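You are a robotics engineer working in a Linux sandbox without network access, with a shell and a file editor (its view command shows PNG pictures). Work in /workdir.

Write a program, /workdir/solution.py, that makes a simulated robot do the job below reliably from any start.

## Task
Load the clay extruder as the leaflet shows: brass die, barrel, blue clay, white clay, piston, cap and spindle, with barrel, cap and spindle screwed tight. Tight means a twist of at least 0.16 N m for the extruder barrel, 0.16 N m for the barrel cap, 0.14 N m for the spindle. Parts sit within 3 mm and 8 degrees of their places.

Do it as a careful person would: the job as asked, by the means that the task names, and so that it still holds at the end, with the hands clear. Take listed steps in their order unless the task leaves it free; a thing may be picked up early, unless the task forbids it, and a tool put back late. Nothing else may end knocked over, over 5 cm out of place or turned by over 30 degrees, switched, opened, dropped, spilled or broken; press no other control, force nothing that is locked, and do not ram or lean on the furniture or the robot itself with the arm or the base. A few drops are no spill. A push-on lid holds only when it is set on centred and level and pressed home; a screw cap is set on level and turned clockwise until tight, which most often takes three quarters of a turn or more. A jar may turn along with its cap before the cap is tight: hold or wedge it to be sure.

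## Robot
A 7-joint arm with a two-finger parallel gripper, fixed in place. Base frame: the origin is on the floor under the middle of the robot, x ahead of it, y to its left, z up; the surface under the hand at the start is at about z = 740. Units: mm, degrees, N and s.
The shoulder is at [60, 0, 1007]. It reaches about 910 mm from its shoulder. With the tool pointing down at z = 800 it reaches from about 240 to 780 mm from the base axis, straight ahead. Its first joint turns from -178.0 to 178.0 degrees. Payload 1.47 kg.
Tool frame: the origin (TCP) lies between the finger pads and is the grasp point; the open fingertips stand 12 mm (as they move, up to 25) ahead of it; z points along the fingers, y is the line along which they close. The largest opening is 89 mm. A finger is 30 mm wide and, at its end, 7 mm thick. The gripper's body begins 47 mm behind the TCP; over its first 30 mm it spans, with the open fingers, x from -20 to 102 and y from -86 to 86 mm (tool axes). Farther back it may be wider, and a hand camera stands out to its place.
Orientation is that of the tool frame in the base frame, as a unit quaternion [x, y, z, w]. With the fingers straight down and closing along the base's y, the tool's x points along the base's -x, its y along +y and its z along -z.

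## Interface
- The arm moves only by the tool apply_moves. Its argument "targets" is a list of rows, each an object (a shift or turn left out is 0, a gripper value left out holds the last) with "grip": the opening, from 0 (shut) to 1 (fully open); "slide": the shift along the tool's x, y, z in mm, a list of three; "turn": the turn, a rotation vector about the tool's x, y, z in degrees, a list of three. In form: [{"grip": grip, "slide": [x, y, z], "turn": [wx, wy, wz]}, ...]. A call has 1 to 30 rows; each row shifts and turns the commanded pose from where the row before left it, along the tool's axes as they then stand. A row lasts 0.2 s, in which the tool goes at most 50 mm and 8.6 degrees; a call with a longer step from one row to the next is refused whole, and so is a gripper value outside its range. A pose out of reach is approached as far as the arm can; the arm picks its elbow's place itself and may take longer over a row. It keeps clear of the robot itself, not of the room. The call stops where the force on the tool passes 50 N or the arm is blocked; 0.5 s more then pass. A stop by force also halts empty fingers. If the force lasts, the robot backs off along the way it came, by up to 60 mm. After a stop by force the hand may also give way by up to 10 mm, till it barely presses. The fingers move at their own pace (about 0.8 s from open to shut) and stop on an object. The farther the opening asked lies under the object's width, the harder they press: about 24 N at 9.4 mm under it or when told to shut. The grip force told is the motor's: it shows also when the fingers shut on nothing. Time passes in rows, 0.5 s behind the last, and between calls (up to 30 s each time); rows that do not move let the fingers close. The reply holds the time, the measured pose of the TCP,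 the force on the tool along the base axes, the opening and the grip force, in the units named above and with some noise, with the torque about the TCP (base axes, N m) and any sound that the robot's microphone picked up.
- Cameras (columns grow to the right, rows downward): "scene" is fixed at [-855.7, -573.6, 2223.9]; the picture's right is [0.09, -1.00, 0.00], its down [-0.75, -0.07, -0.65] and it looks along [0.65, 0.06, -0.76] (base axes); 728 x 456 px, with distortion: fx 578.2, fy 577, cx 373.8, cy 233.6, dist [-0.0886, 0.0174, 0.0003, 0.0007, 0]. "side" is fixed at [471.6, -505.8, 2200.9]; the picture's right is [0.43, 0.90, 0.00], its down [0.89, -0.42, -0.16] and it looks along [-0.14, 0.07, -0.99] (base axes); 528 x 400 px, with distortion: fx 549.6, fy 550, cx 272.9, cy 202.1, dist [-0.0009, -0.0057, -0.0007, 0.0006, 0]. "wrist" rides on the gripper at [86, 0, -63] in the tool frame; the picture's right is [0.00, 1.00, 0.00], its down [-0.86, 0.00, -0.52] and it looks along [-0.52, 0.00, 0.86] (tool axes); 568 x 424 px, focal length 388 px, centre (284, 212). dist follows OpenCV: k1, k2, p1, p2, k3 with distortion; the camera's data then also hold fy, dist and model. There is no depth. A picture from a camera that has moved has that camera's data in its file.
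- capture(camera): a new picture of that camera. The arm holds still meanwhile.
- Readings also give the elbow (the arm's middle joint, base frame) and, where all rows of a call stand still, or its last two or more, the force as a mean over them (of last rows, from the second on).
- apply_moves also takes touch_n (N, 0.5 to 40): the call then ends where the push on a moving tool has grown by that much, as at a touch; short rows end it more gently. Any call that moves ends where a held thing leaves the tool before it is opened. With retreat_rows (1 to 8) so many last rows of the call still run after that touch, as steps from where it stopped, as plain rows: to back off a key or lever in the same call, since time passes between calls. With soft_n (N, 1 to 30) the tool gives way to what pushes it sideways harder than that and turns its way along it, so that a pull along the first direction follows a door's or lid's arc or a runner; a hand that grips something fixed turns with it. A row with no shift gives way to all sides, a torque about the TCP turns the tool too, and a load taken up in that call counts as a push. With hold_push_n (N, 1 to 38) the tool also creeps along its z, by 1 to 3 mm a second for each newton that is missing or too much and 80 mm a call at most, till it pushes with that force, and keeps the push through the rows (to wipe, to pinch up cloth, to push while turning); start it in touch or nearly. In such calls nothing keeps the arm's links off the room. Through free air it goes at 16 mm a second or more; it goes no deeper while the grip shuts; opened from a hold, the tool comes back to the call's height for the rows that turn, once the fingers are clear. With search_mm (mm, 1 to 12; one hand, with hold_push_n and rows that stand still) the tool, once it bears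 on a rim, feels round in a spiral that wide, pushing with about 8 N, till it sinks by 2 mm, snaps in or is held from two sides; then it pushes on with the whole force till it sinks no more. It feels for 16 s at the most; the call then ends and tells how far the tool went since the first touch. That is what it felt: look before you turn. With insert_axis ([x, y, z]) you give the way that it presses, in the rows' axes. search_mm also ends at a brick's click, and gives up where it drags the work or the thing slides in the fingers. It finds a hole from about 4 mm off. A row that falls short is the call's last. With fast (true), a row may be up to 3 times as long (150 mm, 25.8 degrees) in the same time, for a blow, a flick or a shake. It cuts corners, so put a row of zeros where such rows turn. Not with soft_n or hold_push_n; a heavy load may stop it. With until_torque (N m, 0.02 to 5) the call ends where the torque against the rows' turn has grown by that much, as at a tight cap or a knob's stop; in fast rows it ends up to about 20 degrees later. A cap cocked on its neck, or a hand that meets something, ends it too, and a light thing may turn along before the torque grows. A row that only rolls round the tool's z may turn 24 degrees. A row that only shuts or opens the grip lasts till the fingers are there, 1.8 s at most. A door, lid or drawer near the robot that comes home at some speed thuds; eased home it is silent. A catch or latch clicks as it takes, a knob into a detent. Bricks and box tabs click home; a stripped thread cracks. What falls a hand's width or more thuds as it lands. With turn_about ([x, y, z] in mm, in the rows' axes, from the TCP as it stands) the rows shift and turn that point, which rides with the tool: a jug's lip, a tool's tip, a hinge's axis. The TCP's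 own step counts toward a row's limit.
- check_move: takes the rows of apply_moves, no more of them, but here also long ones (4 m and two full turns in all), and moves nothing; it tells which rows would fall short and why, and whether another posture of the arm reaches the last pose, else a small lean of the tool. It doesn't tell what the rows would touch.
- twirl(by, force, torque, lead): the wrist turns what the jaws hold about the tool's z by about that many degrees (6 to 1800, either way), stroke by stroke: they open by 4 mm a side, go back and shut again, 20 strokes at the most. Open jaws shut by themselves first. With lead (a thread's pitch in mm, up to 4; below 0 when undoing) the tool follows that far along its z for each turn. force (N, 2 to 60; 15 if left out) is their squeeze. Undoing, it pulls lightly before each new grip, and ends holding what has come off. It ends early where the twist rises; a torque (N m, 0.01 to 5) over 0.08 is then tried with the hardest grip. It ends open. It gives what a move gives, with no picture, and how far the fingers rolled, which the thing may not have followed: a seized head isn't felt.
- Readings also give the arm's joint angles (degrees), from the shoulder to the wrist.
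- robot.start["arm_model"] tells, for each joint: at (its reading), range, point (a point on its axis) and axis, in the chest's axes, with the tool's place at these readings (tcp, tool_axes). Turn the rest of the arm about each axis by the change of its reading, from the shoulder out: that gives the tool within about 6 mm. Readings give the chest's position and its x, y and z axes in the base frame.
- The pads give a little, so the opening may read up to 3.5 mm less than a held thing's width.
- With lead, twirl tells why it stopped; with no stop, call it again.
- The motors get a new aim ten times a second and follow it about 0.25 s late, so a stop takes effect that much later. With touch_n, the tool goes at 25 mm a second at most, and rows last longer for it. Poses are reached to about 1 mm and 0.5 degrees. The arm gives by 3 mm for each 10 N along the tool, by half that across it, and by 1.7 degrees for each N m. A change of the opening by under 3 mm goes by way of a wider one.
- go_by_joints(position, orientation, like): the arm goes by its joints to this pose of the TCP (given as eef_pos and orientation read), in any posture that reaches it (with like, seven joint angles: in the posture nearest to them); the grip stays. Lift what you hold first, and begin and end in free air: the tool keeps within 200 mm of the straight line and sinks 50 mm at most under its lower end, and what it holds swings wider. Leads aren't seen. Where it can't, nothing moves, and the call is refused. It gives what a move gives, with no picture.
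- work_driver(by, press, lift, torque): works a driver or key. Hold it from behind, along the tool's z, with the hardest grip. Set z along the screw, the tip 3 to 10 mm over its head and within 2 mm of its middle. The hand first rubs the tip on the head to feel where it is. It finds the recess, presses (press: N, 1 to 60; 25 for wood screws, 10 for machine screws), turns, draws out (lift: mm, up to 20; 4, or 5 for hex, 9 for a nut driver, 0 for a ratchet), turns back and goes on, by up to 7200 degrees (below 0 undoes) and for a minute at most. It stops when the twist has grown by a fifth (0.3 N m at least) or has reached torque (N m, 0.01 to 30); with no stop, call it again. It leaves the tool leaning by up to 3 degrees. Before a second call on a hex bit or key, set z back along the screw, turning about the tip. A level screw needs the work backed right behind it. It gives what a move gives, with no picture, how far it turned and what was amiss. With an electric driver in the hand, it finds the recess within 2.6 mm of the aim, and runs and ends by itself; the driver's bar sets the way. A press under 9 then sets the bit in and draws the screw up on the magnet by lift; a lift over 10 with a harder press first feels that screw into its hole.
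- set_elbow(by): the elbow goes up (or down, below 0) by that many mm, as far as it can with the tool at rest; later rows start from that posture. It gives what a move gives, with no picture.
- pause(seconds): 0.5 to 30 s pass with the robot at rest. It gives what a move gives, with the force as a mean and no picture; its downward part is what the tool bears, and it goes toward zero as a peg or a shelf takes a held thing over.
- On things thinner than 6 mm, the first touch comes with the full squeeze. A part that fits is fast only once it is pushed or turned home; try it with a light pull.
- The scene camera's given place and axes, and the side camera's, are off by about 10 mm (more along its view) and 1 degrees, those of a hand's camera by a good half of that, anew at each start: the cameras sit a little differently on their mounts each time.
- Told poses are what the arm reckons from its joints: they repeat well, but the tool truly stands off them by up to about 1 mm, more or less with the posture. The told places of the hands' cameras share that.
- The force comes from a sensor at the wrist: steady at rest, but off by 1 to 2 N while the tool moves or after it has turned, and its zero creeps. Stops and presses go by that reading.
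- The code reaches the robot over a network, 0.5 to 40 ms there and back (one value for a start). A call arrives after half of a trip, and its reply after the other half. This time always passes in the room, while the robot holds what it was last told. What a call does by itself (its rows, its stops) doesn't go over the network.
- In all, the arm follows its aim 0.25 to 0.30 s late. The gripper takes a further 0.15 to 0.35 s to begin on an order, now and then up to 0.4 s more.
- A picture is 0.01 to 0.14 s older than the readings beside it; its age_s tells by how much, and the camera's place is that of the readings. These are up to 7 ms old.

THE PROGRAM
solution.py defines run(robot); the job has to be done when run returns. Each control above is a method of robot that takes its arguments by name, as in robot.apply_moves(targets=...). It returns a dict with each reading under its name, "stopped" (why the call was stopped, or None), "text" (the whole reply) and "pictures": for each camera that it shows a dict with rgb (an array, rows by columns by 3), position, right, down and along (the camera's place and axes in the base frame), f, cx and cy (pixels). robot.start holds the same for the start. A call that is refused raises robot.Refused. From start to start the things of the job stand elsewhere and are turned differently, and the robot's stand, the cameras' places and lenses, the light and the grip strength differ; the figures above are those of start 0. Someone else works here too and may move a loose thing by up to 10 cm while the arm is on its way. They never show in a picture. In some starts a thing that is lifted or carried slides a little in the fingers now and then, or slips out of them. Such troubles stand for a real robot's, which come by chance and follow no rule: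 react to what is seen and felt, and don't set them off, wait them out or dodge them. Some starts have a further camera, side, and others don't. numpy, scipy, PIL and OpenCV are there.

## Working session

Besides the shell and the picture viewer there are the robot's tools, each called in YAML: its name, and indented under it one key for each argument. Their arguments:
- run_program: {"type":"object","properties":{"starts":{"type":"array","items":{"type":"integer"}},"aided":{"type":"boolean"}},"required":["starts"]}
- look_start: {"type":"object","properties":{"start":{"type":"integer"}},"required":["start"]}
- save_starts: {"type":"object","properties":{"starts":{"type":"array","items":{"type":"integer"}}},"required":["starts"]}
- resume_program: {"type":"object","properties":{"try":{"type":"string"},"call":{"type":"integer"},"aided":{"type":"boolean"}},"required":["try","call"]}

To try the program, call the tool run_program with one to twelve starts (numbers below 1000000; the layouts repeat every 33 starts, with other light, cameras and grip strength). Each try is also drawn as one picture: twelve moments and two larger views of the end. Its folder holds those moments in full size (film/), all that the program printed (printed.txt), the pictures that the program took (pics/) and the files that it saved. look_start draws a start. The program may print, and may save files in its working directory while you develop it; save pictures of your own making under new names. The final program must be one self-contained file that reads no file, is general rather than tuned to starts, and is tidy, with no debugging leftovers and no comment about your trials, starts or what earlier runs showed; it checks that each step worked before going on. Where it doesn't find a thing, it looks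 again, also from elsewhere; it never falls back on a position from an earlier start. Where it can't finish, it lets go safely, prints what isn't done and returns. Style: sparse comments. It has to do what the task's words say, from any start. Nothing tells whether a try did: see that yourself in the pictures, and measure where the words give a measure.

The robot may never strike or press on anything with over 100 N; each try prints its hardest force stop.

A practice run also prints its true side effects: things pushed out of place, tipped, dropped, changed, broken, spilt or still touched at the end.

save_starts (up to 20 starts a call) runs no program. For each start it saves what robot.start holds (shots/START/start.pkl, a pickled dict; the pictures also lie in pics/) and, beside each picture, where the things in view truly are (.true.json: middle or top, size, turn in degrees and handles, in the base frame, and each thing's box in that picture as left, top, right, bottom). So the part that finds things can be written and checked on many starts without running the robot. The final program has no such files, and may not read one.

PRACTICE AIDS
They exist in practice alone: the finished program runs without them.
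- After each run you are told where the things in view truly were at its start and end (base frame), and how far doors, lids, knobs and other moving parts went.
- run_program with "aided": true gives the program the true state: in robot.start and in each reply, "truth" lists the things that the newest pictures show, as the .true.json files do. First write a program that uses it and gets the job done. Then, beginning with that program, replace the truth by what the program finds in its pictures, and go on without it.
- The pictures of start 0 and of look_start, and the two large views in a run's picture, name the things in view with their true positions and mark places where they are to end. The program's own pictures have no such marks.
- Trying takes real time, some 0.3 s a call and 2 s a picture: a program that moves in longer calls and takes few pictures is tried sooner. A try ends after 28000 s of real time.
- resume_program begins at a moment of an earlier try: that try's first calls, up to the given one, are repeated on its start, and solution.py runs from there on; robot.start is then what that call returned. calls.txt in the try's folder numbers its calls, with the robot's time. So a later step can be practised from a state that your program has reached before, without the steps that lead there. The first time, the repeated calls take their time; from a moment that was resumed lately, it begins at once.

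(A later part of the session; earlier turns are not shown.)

```bash
cd /workdir; cat > show.py <<'E'
import pickle, json, numpy as np
for i in range(40):
    s=pickle.load(open(f'shots/{i}/start.pkl','rb'))
    t=json.load(open(f'shots/{i}/pics/000_scene.true.json'))
    print(i, s['eef_pos'], s['orientation'], s['chest position'], list(s['pictures']), s['joint angles'], s['pictures']['scene']['position'], s['pictures']['wrist']['rgb'].shape, s['pictures']['wrist']['f'], s['pictures']['scene']['rgb'].shape)
    print('    ', '; '.join(f"{x['name']} {[int(a) for a in x['centre']]} {[int(a) for a in x['size']]} y{int(x['yaw'])} t{x['tilt']}" for x in t['things']))
E
python3 show.py
```

```text
0 [293.2, -398.5, 1019.7] [0.0, 1.0, 0.0, 0.0] [-0.2, 0.1, 1006.9] ['scene', 'wrist', 'side'] [-59.9, -3.1, 0.2, 111.7, 0.0, 71.4, 120.3] [-855.7 -573.6 2223.9] (424, 568, 3) 387.9 (456, 728, 3)
     brass die [545, -170, 774] [36, 36, 24] y-123 t0; blue clay slug [147, -578, 753] [32, 32, 27] y19 t0; white clay slug [264, -420, 753] [32, 32, 27] y57 t0; piston [652, -251, 751] [32, 32, 22] y-67 t0; extruder barrel [538, -466, 792] [50, 50, 105] y-28 t0; barrel cap [295, -258, 755] [52, 52, 30] y-50 t0; spindle [361, -171, 763] [51, 46, 88] y138 t90; black die [518, -212, 774] [36, 36, 24] y-123 t0; leaflet [200, -740, 873] [420, 193, 265] y-136 t0; die rack [532, -191, 758] [210, 52, 36] y-123 t0
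1 [128.8, 495.6, 1058.8] [0.001, 1.0, 0.0, 0.0] [-0.2, -0.1, 1007.1] ['scene', 'wrist', 'side'] [81.8, 4.2, 0.3, 96.9, 0.0, 78.9, -97.8] [ 727.4 -545.5 1404.2] (424, 568, 3) 387.9 (456, 728, 3)
     brass die [285, 514, 774] [36, 36, 24] y-29 t0; blue clay slug [306, 326, 753] [32, 32, 27] y5 t0; white clay slug [542, 177, 753] [32, 32, 27] y87 t0; piston [428, 152, 751] [32, 32, 22] y-96 t0; extruder barrel [412, 361, 792] [50, 50, 105] y-137 t0; barrel cap [562, 431, 755] [52, 52, 30] y146 t0; spindle [630, 367, 763] [51, 46, 88] y126 t90; steel die [241, 538, 774] [36, 36, 24] y-29 t0; black die [329, 490, 774] [36, 36, 24] y-29 t0; die rack [307, 502, 758] [210, 52, 36] y-29 t0
2 [89.9, -427.9, 1016.1] [0.0, 1.0, 0.0, 0.0] [0.1, -0.2, 1006.9] ['scene', 'wrist', 'side'] [-85.5, -9.3, -0.4, 118.9, -0.1, 70.4, 94.1] [ 262.   264.8 1499.7] (424, 568, 3) 387.9 (456, 728, 3)
     brass die [531, -321, 774] [36, 36, 24] y-106 t0; blue clay slug [291, -228, 753] [32, 32, 27] y-96 t0; white clay slug [247, -362, 753] [32, 32, 27] y-155 t0; piston [371, -309, 751] [32, 32, 22] y151 t0; extruder barrel [423, -191, 792] [50, 50, 105] y53 t0; barrel cap [231, -442, 755] [52, 52, 30] y144 t0; spindle [308, -490, 763] [51, 46, 88] y-41 t90; leaflet [236, -765, 873] [420, 193, 265] y-134 t0
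3 [-159.6, -414.2, 1063.5] [-0.001, 1.0, 0.0, 0.0] [0.0, -0.0, 1007.1] ['scene', 'wrist', 'side'] [-118.0, -2.1, 0.1, 103.4, 0.0, 78.7, 62.0] [-609.8 -723.  1409.2] (424, 568, 3) 387.9 (456, 728, 3)
     brass die [472, -338, 774] [36, 36, 24] y-139 t0; blue clay slug [35, -544, 753] [32, 32, 27] y145 t0; white clay slug [183, -535, 753] [32, 32, 27] y-32 t0; piston [305, -277, 751] [32, 32, 22] y100 t0; extruder barrel [74, -467, 792] [50, 50, 105] y148 t0; barrel cap [479, -559, 755] [52, 52, 30] y-17 t0; spindle [123, -604, 763] [51, 46, 88] y130 t90
4 [336.4, 350.8, 1115.4] [-0.001, 1.0, 0.0, 0.0] [-0.1, -0.0, 1007.0] ['scene', 'wrist', 'side'] [50.4, -5.5, 1.2, 98.7, 0.1, 86.8, -128.4] [ 315.4 -356.7 1522.5] (424, 568, 3) 387.9 (456, 728, 3)
     brass die [413, 655, 774] [36, 36, 24] y-35 t0; blue clay slug [565, 57, 753] [32, 32, 27] y157 t0; white clay slug [589, 491, 753] [32, 32, 27] y7 t0; piston [377, 538, 751] [32, 32, 22] y-147 t0; extruder barrel [493, 261, 792] [50, 50, 105] y129 t0; barrel cap [397, 359, 755] [52, 52, 30] y145 t0; spindle [234, 564, 763] [51, 46, 88] y-134 t90
5 [447.9, 290.8, 1015.3] [-0.001, 1.0, 0.0, 0.0] [-0.0, -0.2, 1007.0] ['scene', 'wrist', 'side'] [32.6, 1.4, 4.4, 107.3, -0.2, 71.3, -143.2] [-110.4  849.1 1425.3] (424, 568, 3) 387.9 (456, 728, 3)
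     brass die [242, 619, 774] [36, 36, 24] y-26 t0; blue clay slug [614, 218, 753] [32, 32, 27] y4 t0; white clay slug [417, 445, 753] [32, 32, 27] y-148 t0; piston [441, 527, 751] [32, 32, 22] y-34 t0; extruder barrel [292, 400, 792] [50, 50, 105] y-167 t0; barrel cap [430, 300, 755] [52, 52, 30] y-130 t0; spindle [519, 661, 763] [51, 46, 88] y-78 t90; leaflet [767, 368, 873] [420, 193, 265] y-62 t0; black die [286, 597, 774] [36, 36, 24] y-26 t0; die rack [264, 608, 758] [210, 52, 36] y-26 t0
6 [391.9, 21.6, 1063.9] [-0.001, 1.0, -0.001, 0.001] [-0.1, 0.0, 1006.8] ['scene', 'wrist', 'side'] [73.8, -49.6, -45.4, 125.4, -33.0, 93.4, -141.8] [ 753.9 -407.3 1367.2] (424, 568, 3) 387.9 (456, 728, 3)
     brass die [342, 679, 774] [36, 36, 24] y-50 t0; blue clay slug [643, 124, 753] [32, 32, 27] y132 t0; white clay slug [320, 298, 753] [32, 32, 27] y106 t0; piston [393, 507, 751] [32, 32, 22] y-127 t0; extruder barrel [563, 196, 792] [50, 50, 105] y-164 t0; barrel cap [461, 271, 755] [52, 52, 30] y-105 t0; spindle [359, 426, 763] [51, 46, 88] y-165 t90
7 [441.4, 140.2, 1041.7] [0.001, 1.0, 0.001, 0.0] [0.0, 0.1, 1007.0] ['scene', 'wrist', 'side'] [87.7, -28.4, -54.9, 118.4, -23.3, 79.7, -139.2] [-178.1  602.1 1437.1] (424, 568, 3) 387.9 (456, 728, 3)
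     brass die [340, 528, 774] [36, 36, 24] y-70 t0; blue clay slug [562, 279, 753] [32, 32, 27] y-47 t0; white clay slug [579, 178, 753] [32, 32, 27] y-10 t0; piston [316, 377, 751] [32, 32, 22] y53 t0; extruder barrel [450, 302, 792] [50, 50, 105] y52 t0; barrel cap [625, 83, 755] [52, 52, 30] y-75 t0; spindle [223, 471, 763] [51, 46, 88] y-138 t90; black die [356, 481, 774] [36, 36, 24] y-70 t0
8 [344.8, 309.3, 1110.5] [-0.001, 1.0, 0.0, 0.002] [-0.2, -0.0, 1007.1] ['scene', 'wrist', 'side'] [44.8, -10.8, 2.3, 104.9, 0.3, 85.7, -133.0] [ 803.  -411.3 1541.2] (424, 568, 3) 387.9 (456, 728, 3)
     brass die [249, 545, 774] [36, 36, 24] y-46 t0; blue clay slug [490, 176, 753] [32, 32, 27] y-152 t0; white clay slug [403, 354, 753] [32, 32, 27] y-36 t0; piston [459, 556, 751] [32, 32, 22] y-7 t0; extruder barrel [148, 491, 792] [50, 50, 105] y-152 t0; barrel cap [449, 275, 755] [52, 52, 30] y78 t0; spindle [393, 203, 763] [51, 46, 88] y-134 t90; black die [284, 509, 774] [36, 36, 24] y-46 t0; die rack [266, 527, 758] [210, 52, 36] y-46 t0; steel die [214, 581, 774] [36, 36, 24] y-46 t0
9 [145.1, 447.0, 1050.8] [0.0, 1.0, 0.0, 0.0] [-0.0, -0.2, 1006.8] ['scene', 'wrist', 'side'] [77.9, -4.8, 1.3, 108.4, 0.1, 76.4, -100.9] [ 700.1 -236.7 1571.8] (424, 568, 3) 387.9 (456, 728, 3)
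     brass die [325, 534, 774] [36, 36, 24] y-48 t0; blue clay slug [741, 91, 753] [32, 32, 27] y-35 t0; white clay slug [312, 425, 753] [32, 32, 27] y-95 t0; piston [184, 512, 751] [32, 32, 22] y-11 t0; extruder barrel [607, 164, 792] [50, 50, 105] y-144 t0; barrel cap [527, 307, 755] [52, 52, 30] y131 t0; spindle [638, 292, 763] [51, 46, 88] y-33 t90; steel die [292, 571, 774] [36, 36, 24] y-48 t0; black die [359, 497, 774] [36, 36, 24] y-48 t0; die rack [342, 515, 758] [210, 52, 36] y-48 t0
10 [244.5, 334.9, 1016.8] [0.0, 1.0, -0.001, 0.0] [-0.1, -0.0, 1007.0] ['scene', 'wrist', 'side'] [58.6, -18.3, 2.3, 127.3, 0.7, 71.2, -119.4] [ 620.3 -326.7 1684.8] (424, 568, 3) 387.9 (456, 728, 3)
     brass die [407, 535, 774] [36, 36, 24] y-20 t0; blue clay slug [665, 1, 753] [32, 32, 27] y84 t0; white clay slug [601, 348, 753] [32, 32, 27] y117 t0; piston [240, 386, 751] [32, 32, 22] y126 t0; extruder barrel [399, 382, 792] [50, 50, 105] y16 t0; barrel cap [324, 304, 755] [52, 52, 30] y98 t0; spindle [202, 468, 763] [51, 46, 88] y-167 t90; steel die [360, 552, 774] [36, 36, 24] y-20 t0; black die [454, 517, 774] [36, 36, 24] y-20 t0; die rack [431, 526, 758] [210, 52, 36] y-20 t0
11 [454.0, 88.3, 1014.9] [0.0, 1.0, 0.001, 0.0] [0.0, 0.1, 1007.1] ['scene', 'wrist', 'side'] [55.2, -18.4, -37.7, 123.6, -11.6, 71.5, -157.3] [ 810.2 -492.8 1371.5] (424, 568, 3) 387.9 (456, 728, 3)
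     brass die [338, 566, 774] [36, 36, 24] y-48 t0; blue clay slug [638, 76, 753] [32, 32, 27] y141 t0; white clay slug [720, 26, 753] [32, 32, 27] y-37 t0; piston [450, 341, 751] [32, 32, 22] y48 t0; extruder barrel [504, 253, 792] [50, 50, 105] y135 t0; barrel cap [594, 164, 755] [52, 52, 30] y124 t0; spindle [667, 433, 763] [51, 46, 88] y-94 t90; leaflet [850, 177, 873] [420, 193, 265] y-39 t0
12 [466.1, 30.7, 1098.2] [0.0, 1.0, 0.0, 0.0] [-0.0, -0.1, 1006.9] ['scene', 'wrist', 'side'] [84.8, -35.5, -57.7, 107.8, -29.5, 92.6, -148.9] [-644.6  307.1 2150.5] (424, 568, 3) 387.9 (456, 728, 3)
     brass die [220, 505, 774] [36, 36, 24] y-62 t0; blue clay slug [565, 241, 753] [32, 32, 27] y107 t0; white clay slug [368, 342, 753] [32, 32, 27] y137 t0; piston [517, 512, 751] [32, 32, 22] y124 t0; extruder barrel [432, 208, 792] [50, 50, 105] y125 t0; barrel cap [580, 445, 755] [52, 52, 30] y155 t0; spindle [442, 464, 763] [51, 46, 88] y84 t90
13 [308.8, -278.8, 1036.0] [0.001, 1.0, 0.0, 0.001] [0.1, 0.1, 1007.0] ['scene', 'wrist', 'side'] [-49.1, -20.4, 0.7, 126.0, 0.3, 74.4, 131.5] [-472.  -956.9 1468.7] (424, 568, 3) 387.9 (456, 728, 3)
     brass die [577, -375, 774] [36, 36, 24] y-117 t0; blue clay slug [363, -350, 753] [32, 32, 27] y-125 t0; white clay slug [82, -540, 753] [32, 32, 27] y-40 t0; piston [417, -311, 751] [32, 32, 22] y21 t0; extruder barrel [322, -457, 792] [50, 50, 105] y47 t0; barrel cap [222, -495, 755] [52, 52, 30] y-118 t0; spindle [415, -511, 763] [51, 46, 88] y16 t90; black die [554, -419, 774] [36, 36, 24] y-117 t0; steel die [600, -330, 774] [36, 36, 24] y-117 t0; die rack [565, -397, 758] [210, 52, 36] y-117 t0
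14 [91.4, 453.9, 1058.8] [0.0, 1.0, 0.0, 0.0] [0.1, -0.3, 1007.0] ['scene', 'wrist', 'side'] [84.6, -4.8, 1.4, 107.2, 0.1, 77.6, -94.1] [ 499.9 -511.8 1402.6] (424, 568, 3) 387.9 (456, 728, 3)
     brass die [298, 617, 774] [36, 36, 24] y-54 t0; blue clay slug [465, 244, 753] [32, 32, 27] y45 t0; white clay slug [194, 339, 753] [32, 32, 27] y-110 t0; piston [133, 443, 751] [32, 32, 22] y9 t0; extruder barrel [315, 281, 792] [50, 50, 105] y-122 t0; barrel cap [318, 445, 755] [52, 52, 30] y140 t0; spindle [346, 117, 763] [51, 46, 88] y-42 t90; black die [328, 576, 774] [36, 36, 24] y-54 t0; steel die [269, 657, 774] [36, 36, 24] y-54 t0; die rack [313, 596, 758] [210, 52, 36] y-54 t0
15 [384.3, 75.6, 1057.0] [0.0, 1.0, 0.0, 0.0] [0.0, 0.0, 1007.0] ['scene', 'wrist', 'side'] [67.3, -39.9, -38.8, 127.6, -23.7, 85.9, -142.5] [ 737.8 -530.2 1427.4] (424, 568, 3) 387.9 (456, 728, 3)
     brass die [471, 595, 774] [36, 36, 24] y-43 t0; blue clay slug [571, 20, 753] [32, 32, 27] y-19 t0; white clay slug [634, 108, 753] [32, 32, 27] y95 t0; piston [403, 342, 751] [32, 32, 22] y32 t0; extruder barrel [664, 329, 792] [50, 50, 105] y56 t0; barrel cap [537, 198, 755] [52, 52, 30] y111 t0; spindle [233, 540, 763] [51, 46, 88] y7 t90
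16 [311.3, 387.7, 1075.4] [0.0, 1.0, 0.0, 0.0] [-0.1, -0.1, 1007.0] ['scene', 'wrist', 'side'] [56.4, -3.3, 0.6, 102.9, 0.0, 80.4, -123.0] [-335.4  311.9 1373.1] (424, 568, 3) 387.9 (456, 728, 3)
     brass die [365, 532, 774] [36, 36, 24] y-46 t0; blue clay slug [583, 263, 753] [32, 32, 27] y-10 t0; white clay slug [429, 231, 753] [32, 32, 27] y-92 t0; piston [205, 534, 751] [32, 32, 22] y118 t0; extruder barrel [499, 532, 792] [50, 50, 105] y174 t0; barrel cap [589, 102, 755] [52, 52, 30] y-49 t0; spindle [242, 448, 763] [51, 46, 88] y-164 t90; black die [399, 496, 774] [36, 36, 24] y-46 t0; steel die [330, 568, 774] [36, 36, 24] y-46 t0; die rack [382, 514, 758] [210, 52, 36] y-46 t0
17 [353.7, 122.9, 1095.6] [0.0, 1.0, 0.0, 0.0] [0.1, -0.1, 1007.1] ['scene', 'wrist', 'side'] [64.2, -36.5, -28.4, 123.4, -16.4, 89.7, -139.2] [ 402.6 -520.5 1378.7] (424, 568, 3) 387.9 (456, 728, 3)
     brass die [248, 520, 774] [36, 36, 24] y-42 t0; blue clay slug [250, 301, 753] [32, 32, 27] y-105 t0; white clay slug [487, 190, 753] [32, 32, 27] y29 t0; piston [293, 370, 751] [32, 32, 22] y-149 t0; extruder barrel [530, 112, 792] [50, 50, 105] y105 t0; barrel cap [591, -25, 755] [52, 52, 30] y-59 t0; spindle [420, 470, 763] [51, 46, 88] y-138 t90
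18 [266.1, 317.1, 1047.3] [-0.001, 1.0, 0.0, 0.0] [-0.1, -0.1, 1007.0] ['scene', 'wrist', 'side'] [56.9, -19.7, 0.0, 123.5, 0.0, 76.2, -123.1] [ 500.1 -677.6 1869.5] (424, 568, 3) 387.9 (456, 728, 3)
     brass die [246, 436, 774] [36, 36, 24] y-56 t0; blue clay slug [719, 120, 753] [32, 32, 27] y-55 t0; white clay slug [585, 14, 753] [32, 32, 27] y2 t0; piston [245, 291, 751] [32, 32, 22] y70 t0; extruder barrel [561, 195, 792] [50, 50, 105] y-70 t0; barrel cap [662, 179, 755] [52, 52, 30] y47 t0; spindle [379, 265, 763] [51, 46, 88] y134 t90; black die [273, 395, 774] [36, 36, 24] y-56 t0; die rack [259, 416, 758] [210, 52, 36] y-56 t0; steel die [218, 478, 774] [36, 36, 24] y-56 t0
19 [27.7, 427.2, 1014.8] [0.0, 1.0, 0.001, 0.0] [0.1, -0.1, 1006.8] ['scene', 'wrist', 'side'] [92.2, -9.5, 2.0, 119.3, 0.3, 70.1, -86.0] [ 445.  -649.1 1850.4] (424, 568, 3) 387.9 (456, 728, 3)
     brass die [235, 394, 774] [36, 36, 24] y-54 t0; blue clay slug [554, 216, 753] [32, 32, 27] y-2 t0; white clay slug [477, 190, 753] [32, 32, 27] y22 t0; piston [296, 201, 751] [32, 32, 22] y118 t0; extruder barrel [206, 559, 792] [50, 50, 105] y104 t0; barrel cap [455, 94, 755] [52, 52, 30] y-37 t0; spindle [425, 426, 763] [51, 46, 88] y130 t90; steel die [206, 435, 774] [36, 36, 24] y-54 t0; black die [265, 354, 774] [36, 36, 24] y-54 t0; die rack [250, 374, 758] [210, 52, 36] y-54 t0
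20 [217.9, 289.6, 1114.0] [-0.002, 1.0, 0.0, 0.0] [-0.1, 0.0, 1007.0] ['scene', 'wrist', 'side'] [61.3, -27.8, 0.1, 119.0, 0.0, 88.8, -118.8] [ 745.1 -588.2 1407.5] (424, 568, 3) 387.9 (456, 728, 3)
     brass die [329, 507, 774] [36, 36, 24] y-51 t0; blue clay slug [526, 192, 753] [32, 32, 27] y-41 t0; white clay slug [683, 70, 753] [32, 32, 27] y-100 t0; piston [440, 312, 751] [32, 32, 22] y-110 t0; extruder barrel [528, 525, 792] [50, 50, 105] y-82 t0; barrel cap [597, 174, 755] [52, 52, 30] y-38 t0; spindle [311, 331, 763] [51, 46, 88] y34 t90; black die [361, 468, 774] [36, 36, 24] y-51 t0; die rack [345, 488, 758] [210, 52, 36] y-51 t0; steel die [298, 546, 774] [36, 36, 24] y-51 t0
21 [432.7, 290.8, 1024.9] [0.0, 1.0, 0.0, 0.001] [-0.2, -0.1, 1007.0] ['scene', 'wrist', 'side'] [37.3, -1.1, 0.7, 108.6, 0.0, 72.5, -142.0] [ 746.  -646.5 1710. ] (424, 568, 3) 387.9 (456, 728, 3)
     brass die [410, 752, 774] [36, 36, 24] y-57 t0; blue clay slug [578, 194, 753] [32, 32, 27] y-116 t0; white clay slug [383, 445, 753] [32, 32, 27] y109 t0; piston [445, 508, 751] [32, 32, 22] y-142 t0; extruder barrel [540, 363, 792] [50, 50, 105] y28 t0; barrel cap [736, 151, 755] [52, 52, 30] y39 t0; spindle [266, 557, 763] [51, 46, 88] y-104 t90; leaflet [821, 345, 873] [420, 193, 265] y-39 t0
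22 [408.9, 270.1, 1036.9] [0.0, 1.0, 0.0, 0.0] [0.1, 0.3, 1007.1] ['scene', 'wrist', 'side'] [38.2, -7.3, -0.4, 113.4, -0.1, 73.9, -142.2] [ 481.1 -478.8 1569.7] (424, 568, 3) 387.9 (456, 728, 3)
     brass die [188, 572, 774] [36, 36, 24] y-46 t0; blue clay slug [258, 289, 753] [32, 32, 27] y126 t0; white clay slug [413, 91, 753] [32, 32, 27] y5 t0; piston [221, 364, 751] [32, 32, 22] y111 t0; extruder barrel [370, 465, 792] [50, 50, 105] y-43 t0; barrel cap [476, 256, 755] [52, 52, 30] y18 t0; spindle [132, 504, 763] [51, 46, 88] y62 t90; leaflet [739, 254, 873] [420, 193, 265] y-42 t0; black die [223, 535, 774] [36, 36, 24] y-46 t0; die rack [206, 554, 758] [210, 52, 36] y-46 t0
23 [387.8, 251.7, 1053.0] [0.003, 1.0, 0.001, -0.001] [0.1, -0.1, 1007.0] ['scene', 'wrist', 'side'] [40.2, -12.8, -2.5, 116.3, -0.4, 76.5, -141.8] [ 784.7 -445.  1531.8] (424, 568, 3) 387.9 (456, 728, 3)
     brass die [234, 474, 774] [36, 36, 24] y-66 t0; blue clay slug [426, 154, 753] [32, 32, 27] y144 t0; white clay slug [321, 265, 753] [32, 32, 27] y-80 t0; piston [373, 196, 751] [32, 32, 22] y37 t0; extruder barrel [613, 448, 792] [50, 50, 105] y157 t0; barrel cap [683, 84, 755] [52, 52, 30] y97 t0; spindle [533, 360, 771] [51, 46, 88] y-48 t90; black die [254, 428, 774] [36, 36, 24] y-66 t0; die rack [244, 451, 758] [210, 52, 36] y-66 t0; steel die [214, 520, 774] [36, 36, 24] y-66 t0
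24 [190.0, 387.5, 1096.9] [-0.001, 1.0, 0.0, 0.0] [0.1, 0.0, 1006.9] ['scene', 'wrist', 'side'] [70.6, -13.3, 0.7, 109.6, 0.2, 83.7, -108.8] [ 661.  -596.6 1926.9] (424, 568, 3) 387.9 (456, 728, 3)
     brass die [411, 462, 774] [36, 36, 24] y-28 t0; blue clay slug [591, -24, 753] [32, 32, 27] y179 t0; white clay slug [475, 207, 753] [32, 32, 27] y-46 t0; piston [332, 338, 751] [32, 32, 22] y-139 t0; extruder barrel [644, 130, 792] [50, 50, 105] y87 t0; barrel cap [728, 82, 755] [52, 52, 30] y-130 t0; spindle [383, 232, 763] [51, 46, 88] y-128 t90; steel die [367, 485, 774] [36, 36, 24] y-28 t0; black die [456, 439, 774] [36, 36, 24] y-28 t0; die rack [433, 450, 758] [210, 52, 36] y-28 t0
25 [369.4, 129.0, 1019.9] [-0.001, 1.0, 0.0, -0.001] [0.1, 0.1, 1006.8] ['scene', 'wrist', 'side'] [64.9, -34.7, -33.4, 133.8, -18.7, 77.0, -139.3] [ 693.3 -325.4 1503. ] (424, 568, 3) 387.9 (456, 728, 3)
     brass die [342, 517, 774] [36, 36, 24] y-39 t0; blue clay slug [453, 359, 753] [32, 32, 27] y-33 t0; white clay slug [649, 61, 753] [32, 32, 27] y90 t0; piston [458, 241, 751] [32, 32, 22] y126 t0; extruder barrel [548, 545, 792] [50, 50, 105] y-71 t0; barrel cap [594, 108, 755] [52, 52, 30] y-20 t0; spindle [340, 307, 763] [51, 46, 88] y-1 t90; black die [381, 486, 774] [36, 36, 24] y-39 t0
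26 [-3.3, 363.7, 1054.4] [0.0, 1.0, 0.0, 0.0] [-0.1, 0.2, 1007.1] ['scene', 'wrist', 'side'] [99.5, -21.4, 0.3, 123.7, 0.1, 77.6, -80.2] [ 681.  -856.2 1607.7] (424, 568, 3) 387.9 (456, 728, 3)
     brass die [192, 553, 774] [36, 36, 24] y-46 t0; blue clay slug [448, 138, 753] [32, 32, 27] y-70 t0; white clay slug [203, 387, 753] [32, 32, 27] y76 t0; piston [357, 209, 751] [32, 32, 22] y-97 t0; extruder barrel [92, 452, 792] [50, 50, 105] y20 t0; barrel cap [319, 275, 755] [52, 52, 30] y-125 t0; spindle [295, 652, 763] [51, 46, 88] y-119 t90; steel die [157, 589, 774] [36, 36, 24] y-46 t0; black die [227, 517, 774] [36, 36, 24] y-46 t0; die rack [209, 535, 758] [210, 52, 36] y-46 t0
27 [468.1, 19.4, 1010.3] [0.0, 1.0, 0.0, 0.0] [0.2, 0.0, 1006.9] ['scene', 'wrist', 'side'] [84.7, -41.1, -63.6, 121.1, -36.6, 82.0, -146.0] [ 776.3 -396.8 1579.4] (424, 568, 3) 387.9 (456, 728, 3)
     brass die [583, 534, 774] [36, 36, 24] y-42 t0; blue clay slug [736, 17, 753] [32, 32, 27] y-102 t0; white clay slug [680, 87, 753] [32, 32, 27] y-126 t0; piston [512, 411, 751] [32, 32, 22] y116 t0; extruder barrel [433, 354, 792] [50, 50, 105] y155 t0; barrel cap [468, 201, 755] [52, 52, 30] y134 t0; spindle [605, 194, 763] [51, 46, 88] y8 t90
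28 [298.9, 324.5, 1015.0] [0.0, 1.0, 0.0, 0.0] [0.1, -0.1, 1007.0] ['scene', 'wrist', 'side'] [53.2, -14.4, 0.4, 124.0, 0.1, 70.3, -126.5] [ 817.  -389.4 1445.1] (424, 568, 3) 387.9 (456, 728, 3)
     brass die [444, 571, 774] [36, 36, 24] y-43 t0; blue clay slug [500, 166, 753] [32, 32, 27] y-165 t0; white clay slug [704, 187, 753] [32, 32, 27] y111 t0; piston [421, 273, 751] [32, 32, 22] y-43 t0; extruder barrel [578, 182, 792] [50, 50, 105] y130 t0; barrel cap [520, 265, 755] [52, 52, 30] y7 t0; spindle [368, 485, 763] [51, 46, 88] y99 t90; black die [481, 537, 774] [36, 36, 24] y-43 t0; die rack [463, 554, 758] [210, 52, 36] y-43 t0; steel die [408, 605, 774] [36, 36, 24] y-43 t0
29 [352.4, 254.3, 1113.5] [0.0, 1.0, 0.0, -0.001] [0.1, -0.1, 1007.0] ['scene', 'wrist', 'side'] [42.3, -16.8, -1.1, 110.1, -0.3, 86.8, -138.7] [ 291.1 -466.7 1536.8] (424, 568, 3) 387.9 (456, 728, 3)
     brass die [327, 498, 774] [36, 36, 24] y-52 t0; blue clay slug [672, 2, 753] [32, 32, 27] y125 t0; white clay slug [492, 12, 753] [32, 32, 27] y6 t0; piston [232, 384, 751] [32, 32, 22] y-38 t0; extruder barrel [281, 282, 792] [50, 50, 105] y-94 t0; barrel cap [451, 100, 755] [52, 52, 30] y-20 t0; spindle [364, 168, 763] [51, 46, 88] y-26 t90; black die [358, 458, 774] [36, 36, 24] y-52 t0; die rack [343, 478, 758] [210, 52, 36] y-52 t0; steel die [297, 538, 774] [36, 36, 24] y-52 t0
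30 [412.0, 49.5, 1041.0] [0.0, 1.0, 0.0, 0.0] [0.1, -0.0, 1007.0] ['scene', 'wrist', 'side'] [81.0, -47.4, -50.9, 125.5, -34.8, 89.1, -138.2] [-257.1  264.4 1501.1] (424, 568, 3) 387.9 (456, 728, 3)
     brass die [298, 511, 774] [36, 36, 24] y-58 t0; blue clay slug [609, 365, 753] [32, 32, 27] y96 t0; white clay slug [617, 92, 753] [32, 32, 27] y-100 t0; piston [510, 439, 751] [32, 32, 22] y-176 t0; extruder barrel [261, 295, 792] [50, 50, 105] y123 t0; barrel cap [475, 197, 755] [52, 52, 30] y120 t0; spindle [409, 306, 763] [51, 46, 88] y177 t90
31 [309.0, 414.6, 1016.8] [0.0, 1.0, -0.001, 0.0] [0.1, 0.2, 1007.1] ['scene', 'wrist', 'side'] [55.4, 1.2, 3.7, 107.3, -0.2, 71.6, -120.8] [ 632.9 -202.6 1706.5] (424, 568, 3) 387.9 (456, 728, 3)
     brass die [345, 628, 774] [36, 36, 24] y-10 t0; blue clay slug [607, 220, 753] [32, 32, 27] y-51 t0; white clay slug [561, 505, 753] [32, 32, 27] y168 t0; piston [202, 582, 751] [32, 32, 22] y-44 t0; extruder barrel [335, 399, 792] [50, 50, 105] y-30 t0; barrel cap [492, 206, 755] [52, 52, 30] y41 t0; spindle [80, 569, 763] [51, 46, 88] y-159 t90; steel die [296, 637, 774] [36, 36, 24] y-10 t0; black die [394, 620, 774] [36, 36, 24] y-10 t0; die rack [370, 624, 758] [210, 52, 36] y-10 t0
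32 [382.8, 82.6, 1058.8] [0.0, 1.0, 0.0, 0.0] [-0.1, 0.0, 1007.0] ['scene', 'wrist', 'side'] [67.8, -39.4, -38.3, 127.4, -23.2, 85.8, -141.8] [-337.9  440.9 1418.1] (424, 568, 3) 387.9 (456, 728, 3)
     brass die [266, 692, 774] [36, 36, 24] y-31 t0; blue clay slug [448, 368, 753] [32, 32, 27] y136 t0; white clay slug [531, 319, 753] [32, 32, 27] y106 t0; piston [113, 583, 751] [32, 32, 22] y-8 t0; extruder barrel [354, 347, 792] [50, 50, 105] y77 t0; barrel cap [472, 261, 755] [52, 52, 30] y-10 t0; spindle [511, 619, 763] [51, 46, 88] y54 t90
33 [174.7, -470.5, 1098.0] [0.0, 1.0, 0.0, 0.0] [0.1, -0.1, 1007.1] ['scene', 'wrist', 'side'] [-76.4, 1.5, 0.0, 93.6, 0.1, 84.9, 103.6] [ 316.5  248.8 1628.5] (424, 568, 3) 387.9 (456, 728, 3)
     brass die [545, -170, 774] [36, 36, 24] y-123 t0; blue clay slug [147, -578, 753] [32, 32, 27] y19 t0; white clay slug [264, -420, 753] [32, 32, 27] y57 t0; piston [652, -251, 751] [32, 32, 22] y-67 t0; extruder barrel [538, -466, 792] [50, 50, 105] y-28 t0; barrel cap [295, -258, 755] [52, 52, 30] y-50 t0; spindle [361, -171, 763] [51, 46, 88] y138 t90; leaflet [200, -740, 873] [420, 193, 265] y-136 t0
34 [252.1, 295.8, 1088.1] [0.0, 1.0, 0.0, 0.0] [-0.0, 0.1, 1007.0] ['scene', 'wrist', 'side'] [56.5, -24.2, 0.4, 120.5, 0.1, 83.7, -123.1] [ 745.4 -417.2 1550.6] (424, 568, 3) 387.9 (456, 728, 3)
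     brass die [285, 514, 774] [36, 36, 24] y-29 t0; blue clay slug [306, 326, 753] [32, 32, 27] y5 t0; white clay slug [542, 177, 753] [32, 32, 27] y87 t0; piston [428, 152, 751] [32, 32, 22] y-96 t0; extruder barrel [412, 361, 792] [50, 50, 105] y-137 t0; barrel cap [562, 431, 755] [52, 52, 30] y146 t0; spindle [630, 367, 763] [51, 46, 88] y126 t90; black die [329, 490, 774] [36, 36, 24] y-29 t0; die rack [307, 502, 758] [210, 52, 36] y-29 t0; steel die [241, 538, 774] [36, 36, 24] y-29 t0
35 [377.9, -349.6, 1027.7] [-0.001, 1.0, 0.0, 0.0] [0.1, 0.0, 1007.1] ['scene', 'wrist', 'side'] [-46.2, -1.2, -1.5, 108.3, 0.0, 72.9, 132.2] [-556.6 -617.6 1903.6] (424, 568, 3) 387.9 (456, 728, 3)
     brass die [531, -321, 774] [36, 36, 24] y-106 t0; blue clay slug [291, -228, 753] [32, 32, 27] y-96 t0; white clay slug [247, -362, 753] [32, 32, 27] y-155 t0; piston [371, -309, 751] [32, 32, 22] y151 t0; extruder barrel [423, -191, 792] [50, 50, 105] y53 t0; barrel cap [231, -442, 755] [52, 52, 30] y144 t0; spindle [308, -490, 763] [51, 46, 88] y-41 t90; black die [518, -370, 774] [36, 36, 24] y-106 t0; die rack [524, -346, 758] [210, 52, 36] y-106 t0; steel die [545, -273, 774] [36, 36, 24] y-106 t0
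36 [139.7, -458.5, 1015.6] [0.0, 1.0, 0.0, 0.0] [0.1, 0.1, 1006.8] ['scene', 'wrist', 'side'] [-79.3, -2.4, -0.8, 111.6, -0.1, 70.8, 99.9] [-890.  -926.  1535.5] (424, 568, 3) 387.9 (456, 728, 3)
     brass die [472, -338, 774] [36, 36, 24] y-139 t0; blue clay slug [35, -544, 753] [32, 32, 27] y145 t0; white clay slug [183, -535, 753] [32, 32, 27] y-32 t0; piston [305, -277, 751] [32, 32, 22] y100 t0; extruder barrel [74, -467, 792] [50, 50, 105] y148 t0; barrel cap [479, -559, 755] [52, 52, 30] y-17 t0; spindle [123, -604, 763] [51, 46, 88] y130 t90; black die [434, -370, 774] [36, 36, 24] y-139 t0; die rack [453, -354, 758] [210, 52, 36] y-139 t0
37 [460.6, 44.5, 1013.0] [0.001, 1.0, 0.0, 0.0] [0.0, -0.0, 1007.0] ['scene', 'wrist', 'side'] [49.8, -18.7, -38.4, 124.0, -12.1, 71.3, -163.1] [-419.8  570.9 1802.5] (424, 568, 3) 387.9 (456, 728, 3)
     brass die [413, 655, 774] [36, 36, 24] y-35 t0; blue clay slug [565, 57, 753] [32, 32, 27] y157 t0; white clay slug [589, 491, 753] [32, 32, 27] y7 t0; piston [377, 538, 751] [32, 32, 22] y-147 t0; extruder barrel [493, 261, 792] [50, 50, 105] y129 t0; barrel cap [397, 359, 755] [52, 52, 30] y145 t0; spindle [234, 564, 763] [51, 46, 88] y-134 t90; leaflet [796, 268, 873] [420, 193, 265] y-57 t0
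38 [43.4, 479.9, 1070.8] [0.0, 1.0, -0.001, 0.0] [-0.1, -0.1, 1006.8] ['scene', 'wrist', 'side'] [91.7, 0.3, 0.2, 99.5, 0.0, 80.3, -88.0] [ 470.  -142.5 1614.9] (424, 568, 3) 387.9 (456, 728, 3)
     brass die [242, 619, 774] [36, 36, 24] y-26 t0; blue clay slug [614, 218, 753] [32, 32, 27] y4 t0; white clay slug [417, 445, 753] [32, 32, 27] y-148 t0; piston [441, 527, 751] [32, 32, 22] y-34 t0; extruder barrel [292, 400, 792] [50, 50, 105] y-167 t0; barrel cap [430, 300, 755] [52, 52, 30] y-130 t0; spindle [519, 661, 763] [51, 46, 88] y-78 t90; steel die [197, 642, 774] [36, 36, 24] y-26 t0; black die [286, 597, 774] [36, 36, 24] y-26 t0; die rack [264, 608, 758] [210, 52, 36] y-26 t0
39 [445.0, 295.0, 1034.0] [0.0, 1.0, 0.0, 0.0] [-0.0, 0.0, 1007.1] ['scene', 'wrist', 'side'] [35.1, 1.2, 2.4, 104.5, -0.1, 74.3, -142.5] [ 497.5 -435.5 1459.2] (424, 568, 3) 387.9 (456, 728, 3)
     brass die [342, 679, 774] [36, 36, 24] y-50 t0; blue clay slug [643, 124, 753] [32, 32, 27] y132 t0; white clay slug [320, 298, 753] [32, 32, 27] y106 t0; piston [394, 507, 751] [32, 32, 22] y-127 t0; extruder barrel [563, 196, 792] [50, 50, 105] y-164 t0; barrel cap [461, 271, 755] [52, 52, 30] y-105 t0; spindle [359, 426, 763] [51, 46, 88] y-165 t90; leaflet [728, 365, 873] [420, 193, 265] y-47 t0; black die [374, 640, 774] [36, 36, 24] y-50 t0
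```

```bash
cd /workdir; python3 -c "
import cv2, numpy as np
for name,rng in (('a',range(0,12)),('b',range(12,24)),('c',range(24,36))):
    ims=[cv2.resize(cv2.imread(f'shots/{i}/pics/000_wrist.png'),(480,360)) for i in rng]
    cv2.imwrite(f'pics/m_wrist_{name}.png',np.vstack([np.hstack(ims[j:j+4]) for j in (0,4,8)]))
    ims=[cv2.resize(cv2.imread(f'shots/{i}/pics/000_scene.png'),(560,350)) for i in rng]
    cv2.imwrite(f'pics/m_scene_{name}.png',np.vstack([np.hstack(ims[j:j+3]) for j in (0,3,6,9)]))
"
```

```text
(no output)
```

View /workdir/pics/m_wrist_a.png

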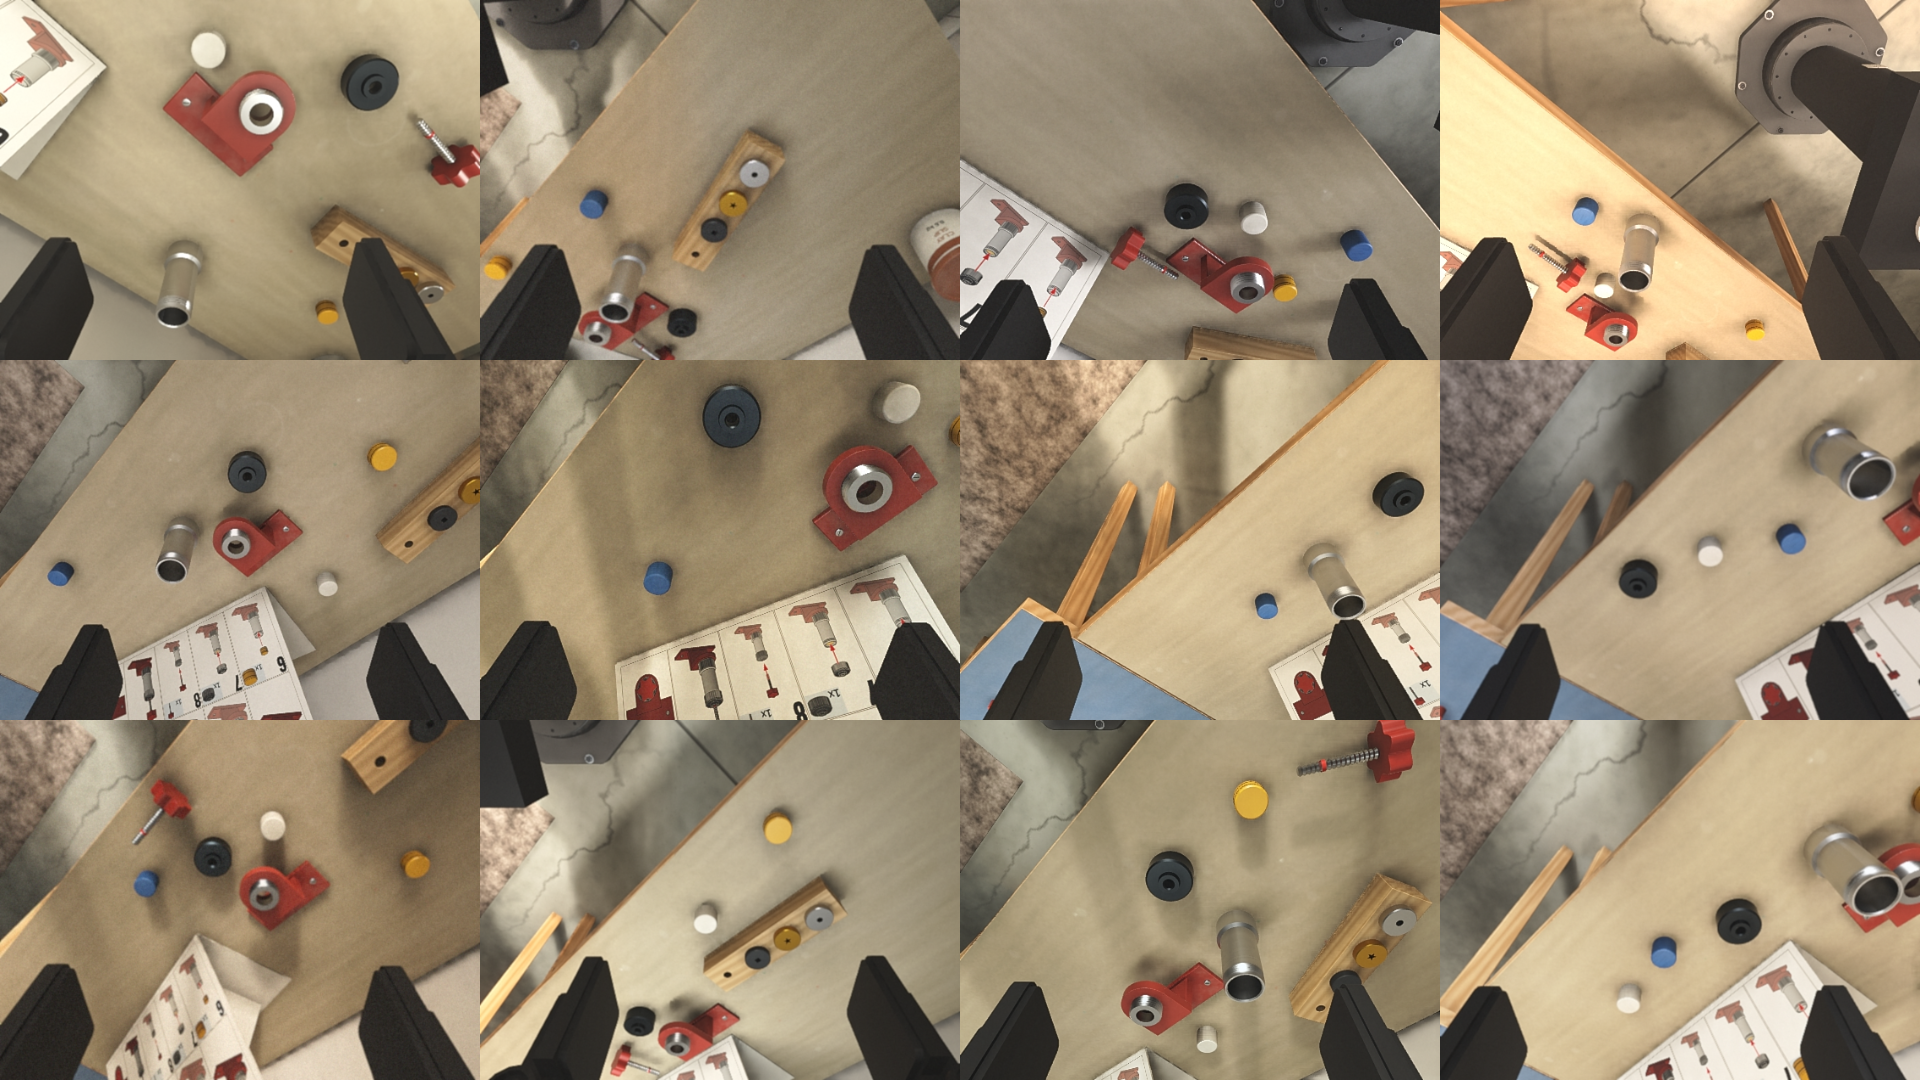

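View /workdir/pics/m_scene_a.png

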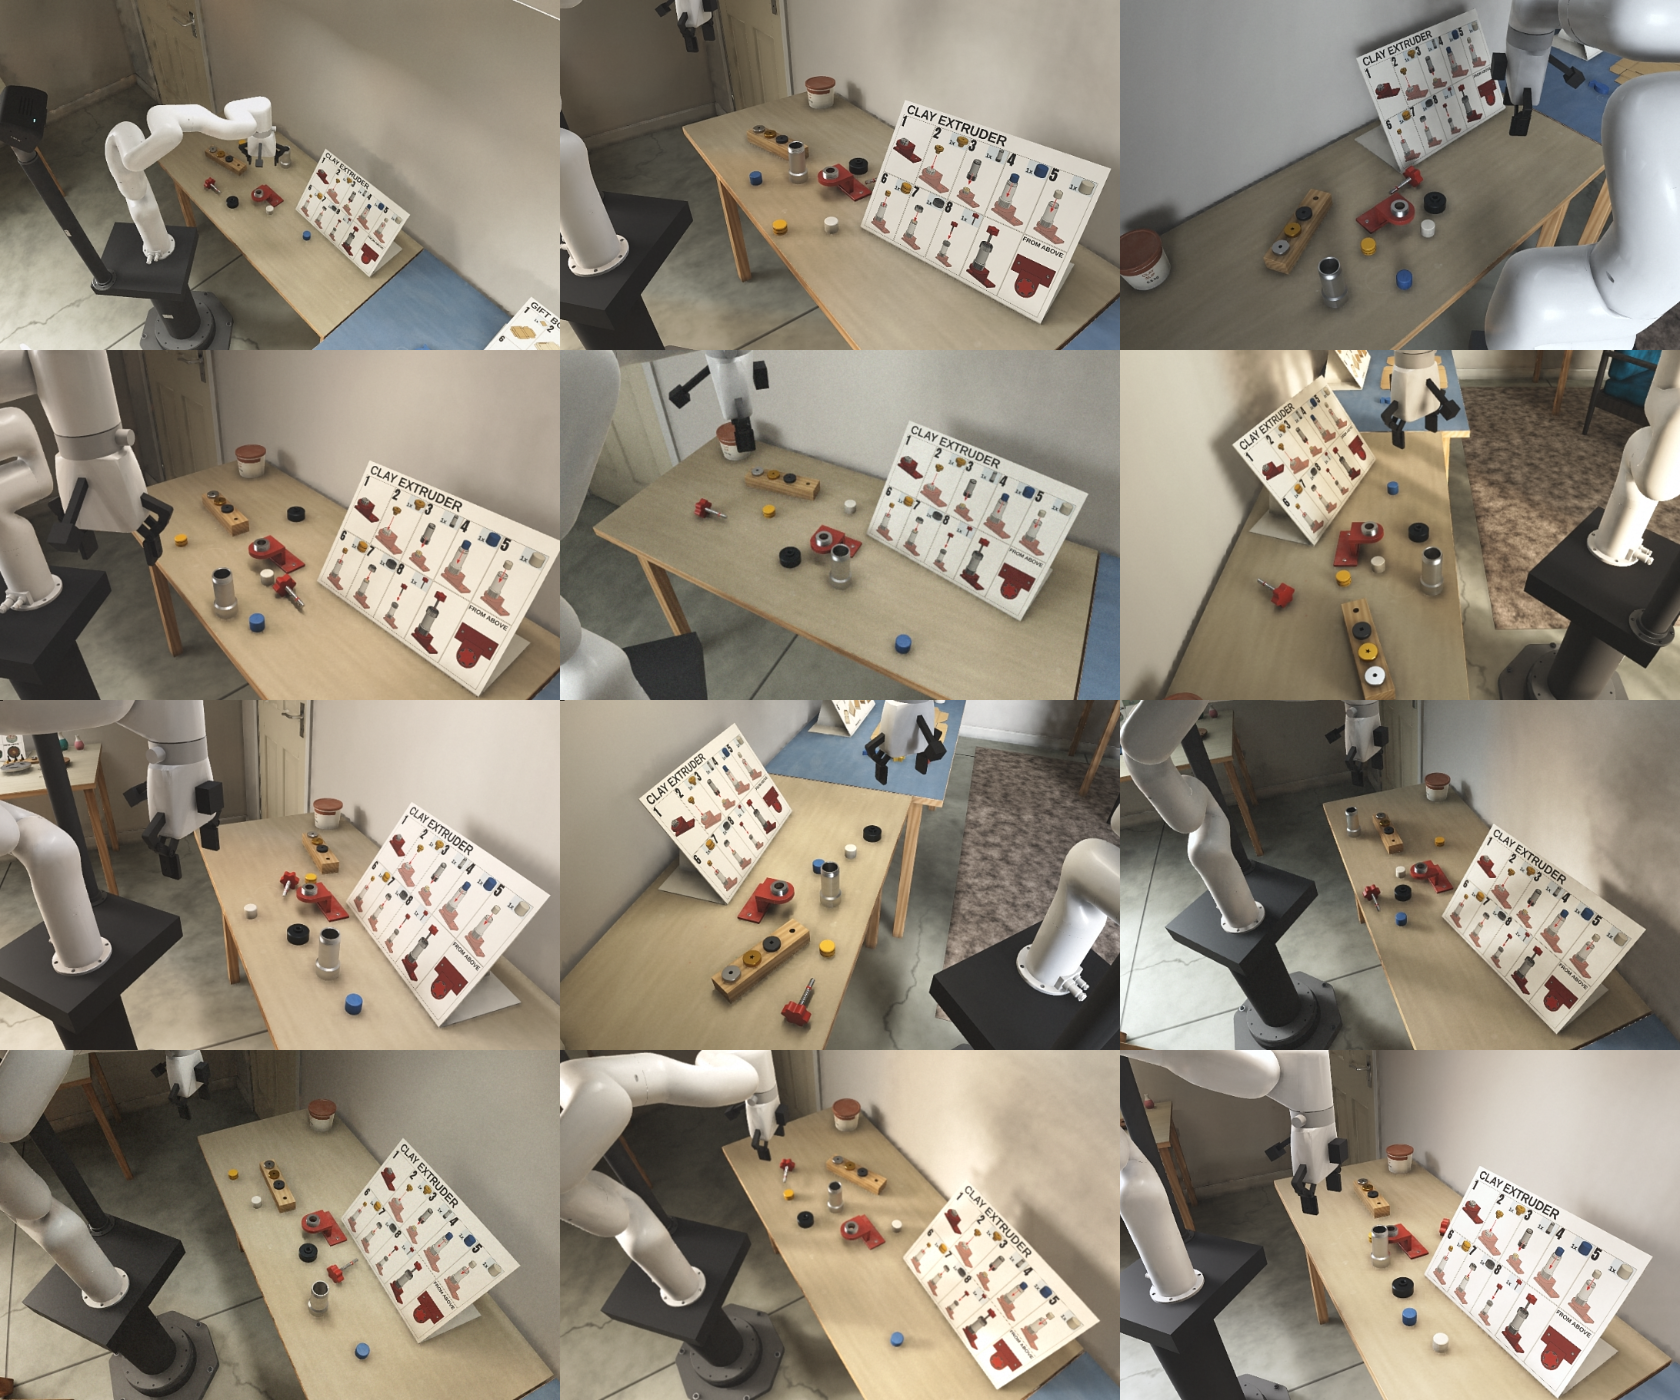

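```bash
mkdir -p /workdir/dev && cd /workdir/dev && cat > base.py <<'E'
import numpy as np, cv2, json, pickle
from scipy.spatial.transform import Rotation as Rot

CAM_T = np.array([86.0, 0, -63.0])
def down(yaw):
    c, s = np.cos(np.radians(yaw)), np.sin(np.radians(yaw))
    x = np.array([c, s, 0]); z = np.array([0, 0, -1.0])
    return np.column_stack([x, np.cross(z, x), z])

class Arm:
    def __init__(s, robot):
        s.r = robot; s.last = robot.start; s.n = 0; s.log = []
        s.sync()
    def sync(s):
        s.p = np.array(s.last['eef_pos'], float); s.R = Rot.from_quat(s.last['orientation']).as_matrix()
    def note(s, rep, tag=''):
        s.last = rep; s.n += 1; s.sync()
        print(s.n, tag, 't', rep['clock'], 'p', rep['eef_pos'], 'yaw %.1f' % np.degrees(np.arctan2(s.R[1,0], s.R[0,0])), 'F', rep['ft_force'], 'M', rep['moment'], 'gap', rep['finger_gap'], rep['grip_force'], 'STOP' if rep['stopped'] else '', rep['stopped'] or '', list(rep.get('pictures', {})))
        return rep
    def rows(s, p, R, step=45, ang=8.0, grip=None):
        rv = Rot.from_matrix(s.R.T @ R).as_rotvec()
        d = np.array(p) - s.p
        n = max(1, int(np.ceil(max(np.linalg.norm(d) / step, np.degrees(np.linalg.norm(rv)) / ang))))
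        out = []; Rk = s.R.copy()
        for k in range(n):
            row = {'slide': (Rk.T @ d / n).tolist(), 'turn': np.degrees(rv / n).tolist()}
            if grip is not None: row['grip'] = grip
            out.append(row); Rk = Rk @ Rot.from_rotvec(rv / n).as_matrix()
        return out
    def go(s, p, R=None, step=45, grip=None, **kw):
        R = s.R if R is None else R
        rows = s.rows(p, R, step, grip=grip)
        for i in range(0, len(rows), 30):
            rep = s.note(s.r.apply_moves(targets=rows[i:i+30], **kw), 'go %s' % np.round(p, 1))
            if rep['stopped']: break
        return rep
    def grip(s, g):
        return s.note(s.r.apply_moves(targets=[{'grip': g}]), 'grip')
    def snap(s, name=None, cam='wrist'):
        rep = s.r.capture(camera=cam)
        pic = rep['pictures'][cam]
        if name:
            pickle.dump(rep, open(name + '.pkl', 'wb'))
            cv2.imwrite(name + '.png', pic['rgb'][..., ::-1])
        return pic
def look_pose(target, dist, R):
    along = R @ np.array([-0.5164, 0, 0.8564])
    return np.array(target) - dist * along - R @ CAM_T
E
cat > e1.py <<'E'
def run(robot):
    a = Arm(robot)
    print([m for m in dir(robot) if not m.startswith('_')])
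    print(robot.start['truth'])
    print(robot.start.keys())
    rep = a.go(a.p + [0, 0, 30])
    print(rep['text']); print(rep.keys())
    rep = robot.capture(camera='wrist'); print(rep['text']); print(rep.keys())
    # leaflet
    n = np.array([np.cos(np.radians(134)), np.sin(np.radians(134)), 0])
    R = down(134) @ Rot.from_euler('y', -20, degrees=True).as_matrix()
    print(R)
    c = np.array([200, -740, 873.]) + 20 * n
    side = np.array([n[1], -n[0], 0])
    for k, off in enumerate((80, -80)):
        a.go(look_pose(c + off * side, 330, R), R); a.snap('leaf%d' % k)
    a.go([293, -398, 1000], down(180))
    T = {t['name']: t for t in robot.start['truth']}
    for name, c in (('stand', [346, -375, 810]), ('cap', [295, -258, 770]), ('spindle', [361, -171, 763]), ('die', [545, -170, 786]), ('piston', [652, -251, 762]), ('barrel', [538, -466, 830]), ('white', [264, -420, 767])):
        for k, (tilt, d) in enumerate(((0, 170), (31, 170))):
            R = down(180) @ Rot.from_euler('y', tilt, degrees=True).as_matrix()
            p = look_pose(c, d, R)
            if name=='white': p = look_pose(c, 220, R)
            a.go([a.p[0], a.p[1], 960]); a.go([p[0], p[1], 960], R); a.go(p, R); a.snap('%s%d' % (name, k))
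E
cat base.py e1.py > ../solution.py; cd ..; python3 - <<'E'
import pickle, numpy as np
s=pickle.load(open('shots/0/start.pkl','rb'));p=s['pictures']['wrist']
d=p['along']+p['right']*(309-284)/p['f']+p['down']*(131-212)/p['f']
for z in (790,800,810,820): print(p['position']+d*(z-p['position'][2])/d[2])
E
```

```text
[ 308.45924182 -379.71330212  790.        ]
[ 304.95875526 -380.38247526  800.        ]
[ 301.45826869 -381.0516484   810.        ]
[ 297.95778212 -381.72082154  820.        ]
```

```bash
cd /workdir/dev; sed -i "s/\[346, -375, 810\]/[303, -381, 805]/" e1.py; cat base.py e1.py > ../solution.py
```

```text
(no output)
```

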